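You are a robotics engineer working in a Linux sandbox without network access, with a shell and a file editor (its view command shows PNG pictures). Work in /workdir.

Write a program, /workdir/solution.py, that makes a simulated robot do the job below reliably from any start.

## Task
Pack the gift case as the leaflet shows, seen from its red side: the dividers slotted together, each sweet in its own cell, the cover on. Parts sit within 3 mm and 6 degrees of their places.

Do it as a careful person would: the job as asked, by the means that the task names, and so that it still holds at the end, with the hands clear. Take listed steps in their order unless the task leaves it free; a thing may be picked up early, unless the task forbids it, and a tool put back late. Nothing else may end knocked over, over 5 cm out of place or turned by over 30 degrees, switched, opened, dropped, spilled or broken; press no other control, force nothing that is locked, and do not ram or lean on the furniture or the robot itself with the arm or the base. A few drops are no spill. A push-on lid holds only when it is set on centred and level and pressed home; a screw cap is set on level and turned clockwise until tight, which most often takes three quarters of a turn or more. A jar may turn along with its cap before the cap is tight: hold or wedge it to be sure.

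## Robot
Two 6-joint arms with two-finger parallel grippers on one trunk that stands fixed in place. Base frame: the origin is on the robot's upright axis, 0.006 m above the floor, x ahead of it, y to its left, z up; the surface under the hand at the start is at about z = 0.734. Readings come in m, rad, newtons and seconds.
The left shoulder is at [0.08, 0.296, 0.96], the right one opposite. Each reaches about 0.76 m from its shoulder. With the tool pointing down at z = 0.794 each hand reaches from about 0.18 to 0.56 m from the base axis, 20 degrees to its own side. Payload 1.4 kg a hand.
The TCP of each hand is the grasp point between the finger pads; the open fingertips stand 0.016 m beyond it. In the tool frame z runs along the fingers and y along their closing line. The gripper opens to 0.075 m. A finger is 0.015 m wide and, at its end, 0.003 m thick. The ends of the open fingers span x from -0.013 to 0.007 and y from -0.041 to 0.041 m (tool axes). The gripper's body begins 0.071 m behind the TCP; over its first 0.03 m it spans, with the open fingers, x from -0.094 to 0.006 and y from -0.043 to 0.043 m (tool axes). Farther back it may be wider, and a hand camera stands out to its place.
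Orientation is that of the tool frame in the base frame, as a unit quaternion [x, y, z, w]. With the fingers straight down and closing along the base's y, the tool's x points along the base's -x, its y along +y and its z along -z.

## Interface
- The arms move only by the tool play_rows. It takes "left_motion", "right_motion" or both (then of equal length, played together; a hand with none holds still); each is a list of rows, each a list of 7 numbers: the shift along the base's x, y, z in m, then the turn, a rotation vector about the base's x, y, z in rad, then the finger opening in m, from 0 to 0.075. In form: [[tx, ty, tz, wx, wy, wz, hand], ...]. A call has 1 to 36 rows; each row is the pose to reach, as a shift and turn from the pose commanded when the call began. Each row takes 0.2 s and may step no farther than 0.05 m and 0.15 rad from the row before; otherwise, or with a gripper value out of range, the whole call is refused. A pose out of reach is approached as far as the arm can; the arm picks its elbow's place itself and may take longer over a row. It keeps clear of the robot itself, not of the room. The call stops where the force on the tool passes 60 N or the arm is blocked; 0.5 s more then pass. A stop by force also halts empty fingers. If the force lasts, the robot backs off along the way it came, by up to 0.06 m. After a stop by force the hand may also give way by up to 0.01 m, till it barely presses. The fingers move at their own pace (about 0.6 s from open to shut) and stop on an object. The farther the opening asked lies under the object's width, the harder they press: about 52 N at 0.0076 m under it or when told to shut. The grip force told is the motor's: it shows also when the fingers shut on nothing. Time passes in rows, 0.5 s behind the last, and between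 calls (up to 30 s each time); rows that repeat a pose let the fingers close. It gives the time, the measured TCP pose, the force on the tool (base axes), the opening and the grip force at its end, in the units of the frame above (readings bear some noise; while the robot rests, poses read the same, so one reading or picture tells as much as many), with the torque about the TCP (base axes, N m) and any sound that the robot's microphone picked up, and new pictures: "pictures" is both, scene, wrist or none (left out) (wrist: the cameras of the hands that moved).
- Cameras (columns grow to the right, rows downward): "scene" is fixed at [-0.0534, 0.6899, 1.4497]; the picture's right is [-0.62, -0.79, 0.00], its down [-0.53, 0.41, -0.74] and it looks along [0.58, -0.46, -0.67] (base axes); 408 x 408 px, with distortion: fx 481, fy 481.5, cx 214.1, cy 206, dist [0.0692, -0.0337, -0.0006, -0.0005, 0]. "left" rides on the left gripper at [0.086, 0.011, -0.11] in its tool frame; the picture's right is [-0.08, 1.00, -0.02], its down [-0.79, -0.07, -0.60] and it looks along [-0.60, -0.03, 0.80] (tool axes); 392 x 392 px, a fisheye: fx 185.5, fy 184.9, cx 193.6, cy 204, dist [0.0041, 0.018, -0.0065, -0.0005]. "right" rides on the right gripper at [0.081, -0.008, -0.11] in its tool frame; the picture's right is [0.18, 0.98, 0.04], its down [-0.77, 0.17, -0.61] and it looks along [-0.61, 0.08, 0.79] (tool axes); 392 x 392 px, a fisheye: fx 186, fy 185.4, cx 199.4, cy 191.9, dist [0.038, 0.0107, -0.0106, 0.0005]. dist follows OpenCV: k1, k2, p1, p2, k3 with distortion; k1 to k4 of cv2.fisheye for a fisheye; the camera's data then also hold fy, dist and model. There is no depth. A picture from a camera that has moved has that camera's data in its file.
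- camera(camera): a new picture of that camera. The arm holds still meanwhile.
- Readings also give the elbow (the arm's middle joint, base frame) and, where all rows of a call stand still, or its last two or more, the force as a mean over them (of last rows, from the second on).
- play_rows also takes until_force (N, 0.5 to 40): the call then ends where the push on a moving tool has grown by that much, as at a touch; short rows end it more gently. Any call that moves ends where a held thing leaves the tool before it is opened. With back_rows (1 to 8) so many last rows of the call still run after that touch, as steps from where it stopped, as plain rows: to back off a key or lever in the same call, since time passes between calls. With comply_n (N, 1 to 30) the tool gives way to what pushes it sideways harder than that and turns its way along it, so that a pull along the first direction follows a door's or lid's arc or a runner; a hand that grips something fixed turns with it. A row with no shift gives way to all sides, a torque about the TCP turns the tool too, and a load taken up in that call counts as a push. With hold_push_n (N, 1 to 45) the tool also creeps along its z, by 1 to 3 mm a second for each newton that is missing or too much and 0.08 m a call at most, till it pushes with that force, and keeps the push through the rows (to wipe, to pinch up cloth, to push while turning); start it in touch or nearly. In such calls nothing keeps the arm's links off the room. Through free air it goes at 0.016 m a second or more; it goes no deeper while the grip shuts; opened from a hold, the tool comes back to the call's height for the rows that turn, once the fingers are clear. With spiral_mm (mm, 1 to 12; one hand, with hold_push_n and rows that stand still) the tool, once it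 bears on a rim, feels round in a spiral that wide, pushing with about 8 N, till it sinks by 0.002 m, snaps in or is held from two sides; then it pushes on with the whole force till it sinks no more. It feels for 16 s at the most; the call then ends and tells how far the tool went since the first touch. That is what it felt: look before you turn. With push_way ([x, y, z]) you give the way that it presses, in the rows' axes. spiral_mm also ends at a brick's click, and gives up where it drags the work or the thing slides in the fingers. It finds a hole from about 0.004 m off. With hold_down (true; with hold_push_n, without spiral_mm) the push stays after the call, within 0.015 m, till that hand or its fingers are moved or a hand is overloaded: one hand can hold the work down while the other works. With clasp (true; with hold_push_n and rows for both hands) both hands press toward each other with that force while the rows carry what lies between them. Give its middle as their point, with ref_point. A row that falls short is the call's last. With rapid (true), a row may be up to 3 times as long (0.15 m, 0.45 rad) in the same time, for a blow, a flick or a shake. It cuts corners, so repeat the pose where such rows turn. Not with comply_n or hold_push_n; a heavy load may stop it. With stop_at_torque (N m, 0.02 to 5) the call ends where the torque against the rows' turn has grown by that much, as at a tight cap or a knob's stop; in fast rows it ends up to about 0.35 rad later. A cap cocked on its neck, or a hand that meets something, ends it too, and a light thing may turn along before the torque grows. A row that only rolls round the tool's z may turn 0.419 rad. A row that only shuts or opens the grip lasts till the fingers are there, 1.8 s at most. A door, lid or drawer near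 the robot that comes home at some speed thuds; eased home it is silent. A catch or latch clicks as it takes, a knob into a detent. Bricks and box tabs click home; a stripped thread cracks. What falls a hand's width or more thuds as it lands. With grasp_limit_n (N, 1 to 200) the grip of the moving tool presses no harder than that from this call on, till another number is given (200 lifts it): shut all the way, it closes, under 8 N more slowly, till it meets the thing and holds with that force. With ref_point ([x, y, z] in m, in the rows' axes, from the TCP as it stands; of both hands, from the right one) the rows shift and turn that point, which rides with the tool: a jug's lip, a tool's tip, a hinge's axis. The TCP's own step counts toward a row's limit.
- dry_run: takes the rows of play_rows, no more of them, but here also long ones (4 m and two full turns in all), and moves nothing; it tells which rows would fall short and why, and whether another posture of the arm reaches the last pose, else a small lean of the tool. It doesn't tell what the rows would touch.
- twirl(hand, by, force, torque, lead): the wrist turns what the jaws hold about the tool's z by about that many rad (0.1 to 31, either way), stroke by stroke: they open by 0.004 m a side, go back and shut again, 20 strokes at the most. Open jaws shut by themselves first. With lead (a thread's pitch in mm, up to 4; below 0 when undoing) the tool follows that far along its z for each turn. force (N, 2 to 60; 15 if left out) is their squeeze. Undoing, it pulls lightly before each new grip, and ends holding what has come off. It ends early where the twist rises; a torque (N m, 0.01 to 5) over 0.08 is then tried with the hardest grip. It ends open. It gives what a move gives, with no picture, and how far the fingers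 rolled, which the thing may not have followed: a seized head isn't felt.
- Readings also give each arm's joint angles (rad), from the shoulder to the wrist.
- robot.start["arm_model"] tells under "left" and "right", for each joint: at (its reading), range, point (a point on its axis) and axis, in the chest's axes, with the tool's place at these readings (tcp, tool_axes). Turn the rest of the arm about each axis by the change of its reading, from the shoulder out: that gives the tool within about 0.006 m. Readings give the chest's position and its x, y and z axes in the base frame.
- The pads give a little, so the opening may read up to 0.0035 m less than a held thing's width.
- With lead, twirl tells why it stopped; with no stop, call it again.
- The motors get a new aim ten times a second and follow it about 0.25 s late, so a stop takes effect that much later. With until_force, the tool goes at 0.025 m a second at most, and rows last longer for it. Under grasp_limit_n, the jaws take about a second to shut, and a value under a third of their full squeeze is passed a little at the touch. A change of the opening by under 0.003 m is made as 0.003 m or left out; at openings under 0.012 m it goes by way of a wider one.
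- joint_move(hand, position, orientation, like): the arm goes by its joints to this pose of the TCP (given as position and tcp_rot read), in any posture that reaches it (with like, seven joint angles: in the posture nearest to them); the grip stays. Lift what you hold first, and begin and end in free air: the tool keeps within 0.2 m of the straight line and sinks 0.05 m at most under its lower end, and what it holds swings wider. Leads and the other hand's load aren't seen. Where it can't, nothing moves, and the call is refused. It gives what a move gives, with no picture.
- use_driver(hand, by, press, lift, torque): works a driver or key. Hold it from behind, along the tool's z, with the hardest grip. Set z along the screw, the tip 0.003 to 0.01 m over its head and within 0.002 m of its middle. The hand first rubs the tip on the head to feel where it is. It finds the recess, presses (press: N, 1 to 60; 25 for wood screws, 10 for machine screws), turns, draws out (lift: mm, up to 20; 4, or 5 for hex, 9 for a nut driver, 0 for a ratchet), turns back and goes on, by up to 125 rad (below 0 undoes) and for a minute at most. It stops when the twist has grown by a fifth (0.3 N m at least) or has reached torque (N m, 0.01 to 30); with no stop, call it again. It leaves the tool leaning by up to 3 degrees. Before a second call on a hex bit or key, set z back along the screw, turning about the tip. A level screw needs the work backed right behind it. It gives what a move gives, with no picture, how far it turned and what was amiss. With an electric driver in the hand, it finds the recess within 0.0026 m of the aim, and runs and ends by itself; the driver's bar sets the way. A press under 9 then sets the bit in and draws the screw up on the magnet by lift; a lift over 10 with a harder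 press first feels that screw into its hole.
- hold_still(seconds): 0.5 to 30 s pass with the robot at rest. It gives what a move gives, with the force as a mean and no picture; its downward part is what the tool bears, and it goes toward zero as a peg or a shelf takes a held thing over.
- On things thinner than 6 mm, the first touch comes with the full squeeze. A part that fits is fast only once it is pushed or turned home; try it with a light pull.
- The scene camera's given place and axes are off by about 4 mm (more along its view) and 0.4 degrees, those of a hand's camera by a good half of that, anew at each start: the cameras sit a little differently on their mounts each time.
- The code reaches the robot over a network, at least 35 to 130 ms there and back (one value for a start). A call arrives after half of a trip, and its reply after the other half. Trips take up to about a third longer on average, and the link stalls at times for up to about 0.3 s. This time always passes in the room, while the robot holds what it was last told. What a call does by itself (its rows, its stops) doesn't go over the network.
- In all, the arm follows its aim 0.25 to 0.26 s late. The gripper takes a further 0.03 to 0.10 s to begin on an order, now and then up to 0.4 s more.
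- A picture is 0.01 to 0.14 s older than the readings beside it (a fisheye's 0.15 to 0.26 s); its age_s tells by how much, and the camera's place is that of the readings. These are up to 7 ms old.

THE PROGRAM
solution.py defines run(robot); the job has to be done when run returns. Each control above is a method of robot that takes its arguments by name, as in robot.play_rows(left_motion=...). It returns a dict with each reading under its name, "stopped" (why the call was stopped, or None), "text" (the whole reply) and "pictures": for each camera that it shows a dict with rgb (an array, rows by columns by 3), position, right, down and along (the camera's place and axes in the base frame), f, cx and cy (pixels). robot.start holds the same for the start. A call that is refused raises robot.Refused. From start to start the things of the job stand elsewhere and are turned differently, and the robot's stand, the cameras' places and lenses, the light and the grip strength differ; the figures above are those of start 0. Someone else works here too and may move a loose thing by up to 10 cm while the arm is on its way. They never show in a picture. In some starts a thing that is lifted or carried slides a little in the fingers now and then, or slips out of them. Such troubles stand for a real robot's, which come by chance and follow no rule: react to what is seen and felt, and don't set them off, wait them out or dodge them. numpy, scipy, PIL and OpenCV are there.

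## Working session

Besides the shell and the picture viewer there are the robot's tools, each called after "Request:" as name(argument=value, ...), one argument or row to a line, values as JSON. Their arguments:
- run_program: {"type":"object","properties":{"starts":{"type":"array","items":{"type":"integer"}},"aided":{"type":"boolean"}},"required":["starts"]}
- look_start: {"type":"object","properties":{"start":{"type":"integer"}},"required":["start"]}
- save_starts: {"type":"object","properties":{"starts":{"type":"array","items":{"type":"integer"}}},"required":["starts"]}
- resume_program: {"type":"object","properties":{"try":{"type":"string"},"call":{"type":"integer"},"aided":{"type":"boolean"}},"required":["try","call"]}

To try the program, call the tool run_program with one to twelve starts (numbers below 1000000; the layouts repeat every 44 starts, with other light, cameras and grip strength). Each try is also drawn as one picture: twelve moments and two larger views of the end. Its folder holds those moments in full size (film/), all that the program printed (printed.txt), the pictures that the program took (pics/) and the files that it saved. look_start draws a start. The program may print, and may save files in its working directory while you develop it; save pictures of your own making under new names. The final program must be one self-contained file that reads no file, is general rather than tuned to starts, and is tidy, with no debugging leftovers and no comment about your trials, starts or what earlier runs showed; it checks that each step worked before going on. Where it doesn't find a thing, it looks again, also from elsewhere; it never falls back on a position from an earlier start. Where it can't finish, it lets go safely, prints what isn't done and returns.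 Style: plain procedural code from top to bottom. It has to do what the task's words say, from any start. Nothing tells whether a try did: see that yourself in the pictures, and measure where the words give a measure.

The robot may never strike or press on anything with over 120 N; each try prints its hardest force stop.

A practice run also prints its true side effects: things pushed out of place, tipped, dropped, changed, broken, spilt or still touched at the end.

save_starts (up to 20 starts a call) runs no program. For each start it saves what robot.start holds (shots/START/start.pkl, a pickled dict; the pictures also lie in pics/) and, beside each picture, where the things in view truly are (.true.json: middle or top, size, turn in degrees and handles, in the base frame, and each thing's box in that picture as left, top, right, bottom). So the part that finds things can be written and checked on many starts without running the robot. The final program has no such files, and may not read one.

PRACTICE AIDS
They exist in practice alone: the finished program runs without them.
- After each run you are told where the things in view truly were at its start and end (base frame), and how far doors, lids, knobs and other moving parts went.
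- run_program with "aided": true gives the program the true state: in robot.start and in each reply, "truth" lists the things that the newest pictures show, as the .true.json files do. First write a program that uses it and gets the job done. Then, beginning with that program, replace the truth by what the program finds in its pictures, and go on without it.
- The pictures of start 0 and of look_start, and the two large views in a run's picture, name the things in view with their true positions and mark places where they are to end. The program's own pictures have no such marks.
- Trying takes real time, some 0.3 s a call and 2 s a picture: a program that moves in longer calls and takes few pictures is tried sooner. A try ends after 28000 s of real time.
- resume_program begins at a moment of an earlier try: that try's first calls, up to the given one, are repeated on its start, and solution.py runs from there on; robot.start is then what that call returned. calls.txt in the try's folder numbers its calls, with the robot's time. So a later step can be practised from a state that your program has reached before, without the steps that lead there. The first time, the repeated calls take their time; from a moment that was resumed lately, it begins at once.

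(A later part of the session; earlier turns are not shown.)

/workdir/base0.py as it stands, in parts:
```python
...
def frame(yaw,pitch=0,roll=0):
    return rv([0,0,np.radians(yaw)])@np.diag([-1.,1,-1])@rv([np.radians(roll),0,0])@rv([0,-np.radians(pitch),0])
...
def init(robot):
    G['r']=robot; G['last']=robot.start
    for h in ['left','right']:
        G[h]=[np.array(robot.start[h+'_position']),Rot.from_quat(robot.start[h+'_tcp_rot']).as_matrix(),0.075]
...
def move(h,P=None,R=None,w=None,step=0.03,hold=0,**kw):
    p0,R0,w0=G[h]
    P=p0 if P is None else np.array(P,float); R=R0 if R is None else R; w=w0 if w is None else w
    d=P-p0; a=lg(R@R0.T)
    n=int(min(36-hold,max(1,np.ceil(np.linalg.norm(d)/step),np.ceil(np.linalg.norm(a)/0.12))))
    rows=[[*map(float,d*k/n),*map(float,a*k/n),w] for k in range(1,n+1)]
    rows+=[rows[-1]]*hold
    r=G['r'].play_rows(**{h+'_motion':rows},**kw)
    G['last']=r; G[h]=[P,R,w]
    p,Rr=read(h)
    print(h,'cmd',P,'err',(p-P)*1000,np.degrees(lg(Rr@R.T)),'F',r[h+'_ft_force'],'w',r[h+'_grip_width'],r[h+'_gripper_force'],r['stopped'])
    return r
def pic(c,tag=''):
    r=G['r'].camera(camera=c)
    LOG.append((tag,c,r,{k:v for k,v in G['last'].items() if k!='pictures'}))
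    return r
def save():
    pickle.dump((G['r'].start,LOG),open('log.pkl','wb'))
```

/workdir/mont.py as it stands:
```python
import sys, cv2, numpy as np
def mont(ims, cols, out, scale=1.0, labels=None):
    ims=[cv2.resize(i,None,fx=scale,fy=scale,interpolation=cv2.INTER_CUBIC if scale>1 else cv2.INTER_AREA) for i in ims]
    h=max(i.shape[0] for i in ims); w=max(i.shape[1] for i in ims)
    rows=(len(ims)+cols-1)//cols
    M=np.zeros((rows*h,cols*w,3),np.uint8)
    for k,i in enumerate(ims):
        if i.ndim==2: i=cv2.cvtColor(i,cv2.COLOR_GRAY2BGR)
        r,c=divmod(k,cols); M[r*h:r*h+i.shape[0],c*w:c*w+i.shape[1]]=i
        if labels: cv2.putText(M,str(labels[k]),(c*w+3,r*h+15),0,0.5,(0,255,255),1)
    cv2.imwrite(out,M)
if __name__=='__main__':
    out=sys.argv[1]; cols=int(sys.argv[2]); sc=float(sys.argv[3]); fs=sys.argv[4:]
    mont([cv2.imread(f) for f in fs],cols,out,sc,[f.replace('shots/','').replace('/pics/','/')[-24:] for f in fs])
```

View /workdir/v/a.png

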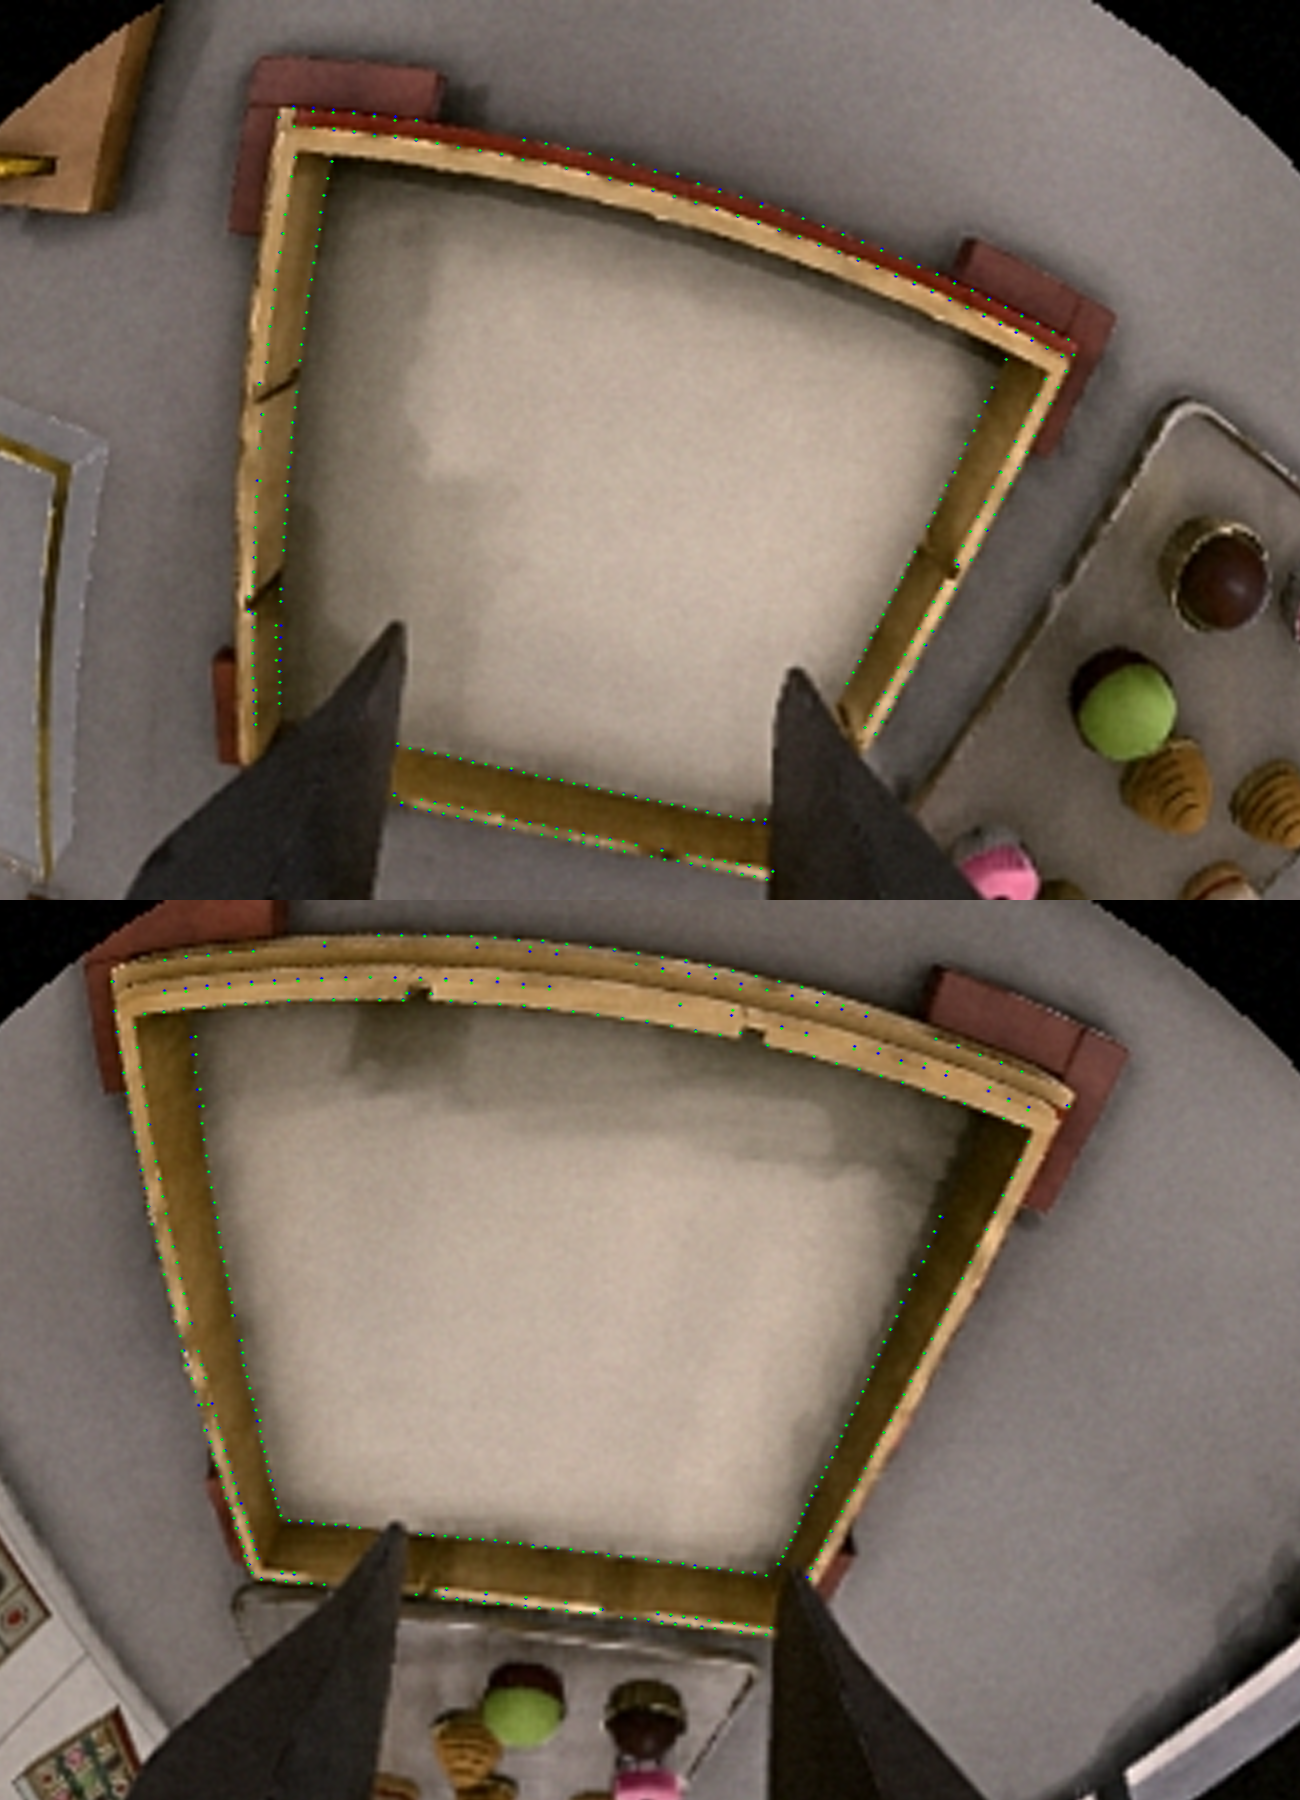

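```bash
cd /workdir && cat base0.py | sed "s/^    print(h,'cmd'/    if G.get('v'): print(h,'cmd'/" > b.tmp && mv b.tmp base0.py && cat base0.py > solution.py; cat >> solution.py <<'E'
def run(robot):
    init(robot)
    r=move('left',[0.25,0.4,1.0],frame(0))
    c=np.array([0.477,-0.072,0.77])
    move('right',c+[-0.05,0,0.1],frame(0,30))
    move('right',c+[-0.01,-0.02,0.03],frame(40,42)); pic('right')
    move('right',c+[0.02,0.0,0.025],frame(40,33)); pic('right')
    move('right',c+[0.0,0.02,0.025],frame(84,33)); pic('right')
    move('right',c+[-0.085,0.0,0.03],frame(84,42)); pic('right')
    move('right',c+[0.0,-0.09,0.03],frame(-6,42)); pic('right')
    move('right',c+[0.11,-0.07,0.03],frame(-6,40)); pic('right')
    move('right',c+[0.0,-0.09,0.1],frame(-6,40))
    k=np.array([0.517,-0.342,0.79])
    move('right',k+[0.0,0,0.08],frame(0,40))
    move('right',k+[0.06,0,0.02],frame(0,42)); pic('right')
    move('right',k+[0.0,0,0.08],frame(0,40))
    move('right',k+[-0.02,-0.04,0.01],frame(25,45)); pic('right')
    move('right',k+[0.0,0,0.08],frame(0,40))
    move('right',k+[-0.04,0.01,0.01],frame(-20,0)); pic('right')
    move('right',k+[0.0,0,0.08],frame(0,0))
    move('right',k+[-0.01,-0.04,0.01],frame(70,0)); pic('right')
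    move('right',k+[0.0,0,0.08],frame(0,0))
    move('left',[0.5,0.17,0.9],frame(0,40))
    move('left',[0.5,0.17,0.805],frame(0,44)); pic('left')
    move('left',[0.56,0.14,0.805],frame(0,38)); pic('left')
    move('left',[0.3,0.1,0.95],frame(0,0))
    move('right',[0.3,-0.25,1.0],frame(70,50))
    move('right',[0.3,-0.06,1.03],frame(90,65)); pic('right')
    move('left',[0.3,0.1,0.95],frame(-90,0)); pic('right')
    move('left',w=0.003,hold=4); pic('right')
    move('left',[0.3,0.1,0.95],frame(-90,0))
    move('left',[0.3,0.1,0.95],frame(0,0)); pic('right')
    move('right',[0.3,-0.25,1.0],frame(70,50))
    move('left',[0.25,0.4,1.0],frame(0))
    move('right',c+[0,0,0.05],frame(84,25),hold=2)
    P=c+[0,0,0.05]
    for ax in range(3):
        for d in [1,2,3,4,5,6,5,4,3,2,1,0,-1,-2,-3,-4,0]:
            Q=P.copy();Q[ax]+=d/1000
            r=move('right',Q)
            print(ax,d,(np.array(r['right_position'])-P)*1000,r['right_joint angles'],r['right_ft_force'],r['right_ft_torque'])
    save()
E
```

```text
(no output)
```

Request:
run_program(
  starts=[24],
  aided=true,
)

```text
start 24: the program ran to its end; ended at 109 s after 98 calls; force stops 0; side effects: none; picture: runs/006_start24/film.png
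truly, at the start (base frame, m): green divider middle [0.27, -0.294, 0.759], turned -102.0 degrees; gold divider middle [0.331, -0.306, 0.759], turned -102.0 degrees; green divider middle [0.3, -0.3, 0.759], turned -102.0 degrees; gold divider middle [0.361, -0.313, 0.759], turned -102.0 degrees; beehive sweet middle [0.52, 0.219, 0.762], turned -84.0 degrees; punch cake middle [0.574, 0.092, 0.76], turned -163.0 degrees; jam biscuit middle [0.456, 0.236, 0.758], turned 60.0 degrees; rum ball middle [0.599, 0.141, 0.761], turned 156.0 degrees; marzipan dome middle [0.49, 0.104, 0.761], turned -57.0 degrees; punch cake middle [0.433, 0.173, 0.76], turned -71.0 degrees; jam biscuit middle [0.579, 0.232, 0.758], turned -35.0 degrees; rum ball middle [0.438, 0.113, 0.761], turned -43.0 degrees; beehive sweet middle [0.521, 0.151, 0.762], turned -148.0 degrees; clear cover middle [0.517, -0.342, 0.767], turned 160.0 degrees; divider rack middle [0.315, -0.303, 0.749], turned -102.0 degrees; gift case middle [0.477, -0.072, 0.756], turned -96.0 degrees
truly, at the end (base frame, m): green divider middle [0.27, -0.294, 0.759], turned -102.0 degrees; gold divider middle [0.331, -0.306, 0.759], turned -102.0 degrees; green divider middle [0.3, -0.3, 0.759], turned -102.0 degrees; gold divider middle [0.361, -0.313, 0.759], turned -102.0 degrees; beehive sweet middle [0.52, 0.219, 0.762], turned -84.0 degrees; punch cake middle [0.574, 0.092, 0.76], turned -163.0 degrees; jam biscuit middle [0.456, 0.236, 0.758], turned 60.0 degrees; rum ball middle [0.599, 0.141, 0.761], turned 156.0 degrees; marzipan dome middle [0.49, 0.104, 0.761], turned -57.0 degrees; punch cake middle [0.433, 0.173, 0.76], turned -71.0 degrees; jam biscuit middle [0.579, 0.232, 0.758], turned -35.0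 degrees; rum ball middle [0.438, 0.113, 0.761], turned -43.0 degrees; beehive sweet middle [0.521, 0.151, 0.762], turned -148.0 degrees; clear cover middle [0.517, -0.342, 0.767], turned 160.0 degrees; gift case middle [0.477, -0.072, 0.756], turned -96.0 degrees; sweets tray middle [0.516, 0.17, 0.746], turned -99.0 degrees
969] [0.4, 1.5, -0.3] [0.02, 0.01, -0.06]
1 0 [-0.7  3.5  0.1] [0.452, 0.777, 0.0, 1.388, 0.735, 1.201, -0.969] [0.7, 0.8, -0.2] [0.02, 0.0, 0.01]
1 -1 [0.6 1.9 0.1] [0.449, 0.777, 0.0, 1.388, 0.735, 1.199, -0.972] [1.3, 0.7, -0.1] [0.0, -0.02, -0.02]
1 -2 [-0.8  0.7 -1.3] [0.447, 0.777, 0.0, 1.393, 0.735, 1.199, -0.974] [1.4, 1.6, -0.2] [0.02, -0.02, -0.01]
1 -3 [-0.5 -0.3 -1.4] [0.445, 0.777, 0.0, 1.393, 0.735, 1.199, -0.976] [4.8, 2.5, -1.0] [-0.01, -0.01, -0.04]
1 -4 [-0.6 -1.5 -2.2] [0.443, 0.777, 0.0, 1.396, 0.735, 1.199, -0.979] [1.2, 0.9, -0.2] [0.0, -0.04, -0.03]
1 0 [-0.4  1.3 -0.3] [0.449, 0.777, 0.0, 1.389, 0.738, 1.201, -0.976] [3.0, 1.1, 0.0] [0.05, -0.02, -0.01]
2 1 [-0.2  0.8 -0.4] [0.447, 0.777, 0.0, 1.389, 0.738, 1.201, -0.976] [0.1, 0.3, -0.8] [0.0, -0.04, 0.01]
2 2 [-0.1  0.4  0.3] [0.445, 0.777, 0.0, 1.386, 0.744, 1.201, -0.977] [-1.4, -0.7, 0.5] [0.03, 0.03, 0.01]
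2 3 [-0.1  0.7  0.7] [0.447, 0.777, 0.0, 1.384, 0.745, 1.201, -0.977] [-1.2, -0.8, -0.1] [0.04, 0.0, 0.01]
2 4 [-0.1  0.9  1.6] [0.447, 0.777, 0.0, 1.381, 0.749, 1.201, -0.976] [-1.2, 0.3, -0.4] [0.0, -0.04, 0.01]
2 5 [-0.8  0.7  1.9] [0.447, 0.775, 0.0, 1.381, 0.752, 1.201, -0.976] [2.9, 1.5, -0.6] [0.01, -0.02, 0.06]
2 6 [-1.3  0.3  1.9] [0.447, 0.777, 0.0, 1.381, 0.756, 1.201, -0.977] [-0.8, 0.6, -0.7] [0.03, 0.0, 0.02]
2 5 [-1.  -0.2  1.7] [0.445, 0.777, 0.0, 1.381, 0.756, 1.201, -0.977] [-0.7, -0.4, -1.0] [0.01, -0.04, 0.0]
2 4 [-0.7 -0.3  1. ] [0.445, 0.777, 0.0, 1.382, 0.752, 1.201, -0.977] [0.9, 0.9, 0.0] [-0.02, 0.01, -0.01]
2 3 [-0.7 -0.3  1.1] [0.445, 0.777, 0.0, 1.382, 0.752, 1.201, -0.977] [1.1, 0.6, -0.8] [0.01, 0.04, -0.01]
2 2 [-0.4 -1.1  0.4] [0.443, 0.775, 0.0, 1.388, 0.745, 1.199, -0.977] [4.6, 1.8, 0.1] [-0.01, 0.07, -0.06]
2 1 [-0.2 -1.  -0.4] [0.443, 0.777, 0.0, 1.388, 0.744, 1.199, -0.977] [-3.0, -0.9, -0.3] [-0.01, 0.01, -0.02]
2 0 [-0.6  0.3 -0.5] [0.447, 0.777, 0.0, 1.388, 0.742, 1.201, -0.977] [1.2, 0.4, -0.3] [0.04, 0.0, 0.03]
2 -1 [-0.1  0.2 -0.5] [0.445, 0.777, 0.0, 1.388, 0.74, 1.201, -0.977] [1.5, -1.3, 0.3] [0.04, 0.0, -0.01]
2 -2 [ 0.   0.8 -0.7] [0.447, 0.777, 0.0, 1.391, 0.735, 1.201, -0.976] [1.2, 1.3, 0.1] [0.06, 0.02, 0.02]
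2 -3 [-0.1  1.1 -0.8] [0.447, 0.777, 0.0, 1.391, 0.735, 1.201, -0.976] [-0.7, 0.5, 0.5] [0.0, 0.06, 0.01]
2 -4 [ 0.7  0.8 -0.8] [0.447, 0.777, 0.0, 1.391, 0.733, 1.199, -0.976] [1.1, 0.1, 0.6] [0.0, -0.01, 0.01]
2 0 [ 0.6  0.  -0.1] [0.443, 0.775, 0.0, 1.391, 0.735, 1.199, -0.976] [3.0, 1.9, -0.6] [0.0, -0.03, 0.01]
```

```bash
cd /workdir; head -29 runs/006_start24/printed.txt | cut -c1-100; python3 - <<'E'
import cv2,glob
from mont import mont
fs=sorted(glob.glob('runs/006_start24/pics/*.png'))[3:]
I=[cv2.imread(f) for f in fs]
mont([i[:200][::-1,::-1].copy() for i in I[:10]],2,'v/a.png',2.2)
mont([i[:230][::-1,::-1].copy() for i in I[10:]],2,'v/b.png',2.2)
E
```

```text
0 1 [1.7 0.7 3.9] [0.443, 0.764, 0.0, 1.393, 0.733, 1.197, -0.974] [-1.5, -0.3, 0.3] [0.01, -0.01, 0
0 2 [2.  0.6 4. ] [0.443, 0.766, 0.0, 1.389, 0.735, 1.197, -0.974] [-2.5, -0.4, 0.1] [0.05, -0.03, -
0 3 [1.9 1.5 2.7] [0.445, 0.771, 0.0, 1.386, 0.735, 1.199, -0.972] [-6.0, -2.5, 0.3] [0.05, -0.03, -
0 4 [3.8 1.3 2.4] [0.443, 0.777, 0.0, 1.379, 0.737, 1.197, -0.974] [-1.2, 0.2, -0.4] [0.02, 0.03, 0.
0 5 [4.8 0.8 3.4] [0.442, 0.778, 0.0, 1.37, 0.744, 1.197, -0.977] [-0.5, -1.3, 0.3] [0.03, 0.0, -0.0
0 6 [5.6 1.5 2.2] [0.442, 0.785, 0.0, 1.365, 0.744, 1.197, -0.976] [-0.7, -1.0, 0.3] [0.02, -0.01, 0
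0 5 [5.6 1.7 2.4] [0.442, 0.784, 0.0, 1.365, 0.744, 1.197, -0.976] [-0.7, 0.1, -0.3] [0.0, -0.02, 0.
0 4 [5.  0.4 1.5] [0.44, 0.784, 0.0, 1.368, 0.742, 1.197, -0.976] [1.8, 0.9, 0.2] [-0.02, 0.03, -0.0
0 3 [ 2.4  1.3 -0.5] [0.445, 0.784, 0.0, 1.377, 0.738, 1.197, -0.976] [1.3, 0.8, -0.2] [-0.04, 0.04,
0 2 [ 1.1  0.  -2.1] [0.443, 0.782, 0.0, 1.386, 0.737, 1.197, -0.976] [0.9, 0.4, -0.1] [-0.01, 0.02,
0 1 [ 0.1  0.  -2.9] [0.445, 0.782, 0.0, 1.391, 0.733, 1.197, -0.976] [0.7, 0.3, 0.3] [0.0, 0.03, 0.
0 0 [-0.6 -0.3 -3.1] [0.445, 0.778, 0.0, 1.396, 0.73, 1.197, -0.976] [1.3, -0.2, 0.1] [0.0, 0.0, 0.0
0 -1 [-1.9  0.4 -2.8] [0.447, 0.775, 0.0, 1.403, 0.728, 1.197, -0.974] [3.1, 0.1, 0.4] [0.0, 0.02, 0
0 -2 [-2.8 -0.2 -3. ] [0.445, 0.771, 0.0, 1.408, 0.724, 1.197, -0.974] [1.1, -0.5, -0.5] [0.03, 0.07
0 -3 [-4.  -0.5 -3.4] [0.447, 0.766, 0.0, 1.419, 0.717, 1.197, -0.974] [5.7, 1.7, -0.9] [0.0, 0.03, 
0 -4 [-4.8 -1.5 -2.8] [0.445, 0.763, 0.0, 1.424, 0.719, 1.197, -0.972] [-2.5, -0.4, -0.7] [0.01, 0.0
0 0 [-1.5  1.1  0.9] [0.449, 0.763, 0.0, 1.408, 0.723, 1.197, -0.972] [0.4, -0.8, -0.2] [0.03, 0.0, 
1 1 [-1.3  0.9  1.2] [0.447, 0.763, 0.0, 1.408, 0.723, 1.197, -0.972] [-0.6, 0.0, -0.4] [0.02, 0.01,
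1 2 [-0.7  2.1  1.7] [0.449, 0.764, 0.0, 1.405, 0.723, 1.197, -0.97] [-1.3, -1.3, 0.0] [0.04, 0.0, -
1 3 [-0.5  3.   1.3] [0.452, 0.771, 0.0, 1.391, 0.735, 1.201, -0.97] [-5.8, -2.4, 0.5] [0.01, -0.04,
1 4 [0.4 3.6 2.4] [0.452, 0.773, 0.0, 1.386, 0.735, 1.201, -0.97] [-2.1, -1.0, -0.5] [0.05, -0.01, 0
1 5 [0.5 5.7 1.9] [0.456, 0.777, 0.0, 1.382, 0.735, 1.201, -0.967] [3.6, 2.3, -0.6] [-0.01, 0.02, 0.
1 6 [-0.4  6.2  1.2] [0.457, 0.777, 0.0, 1.382, 0.735, 1.201, -0.965] [0.7, 0.9, 0.2] [0.05, 0.05, 0
1 5 [-0.6  5.1  0.4] [0.456, 0.777, 0.0, 1.384, 0.735, 1.201, -0.965] [-1.1, -0.1, -1.3] [0.0, 0.0, 
1 4 [-0.5  4.6  0.1] [0.454, 0.777, 0.0, 1.386, 0.735, 1.201, -0.967] [1.1, 0.5, -0.6] [0.0, 0.03, 0
1 3 [-0.6  4.6  0.1] [0.454, 0.777, 0.0, 1.386, 0.735, 1.201, -0.965] [1.1, 0.1, -0.1] [-0.02, 0.01,
1 2 [-0.7  3.7  0.2] [0.452, 0.777, 0.0, 1.386, 0.735, 1.199, -0.967] [-0.7, 0.0, 0.7] [0.04, 0.03, 
1 1 [-0.6  3.4  0.1] [0.452, 0.777, 0.0, 1.388, 0.735, 1.201, -0.969] [0.4, 1.5, -0.3] [0.02, 0.01, 
1 0 [-0.7  3.5  0.1] [0.452, 0.777, 0.0, 1.388, 0.735, 1.201, -0.969] [0.7, 0.8, -0.2] [0.02, 0.0, 0
```

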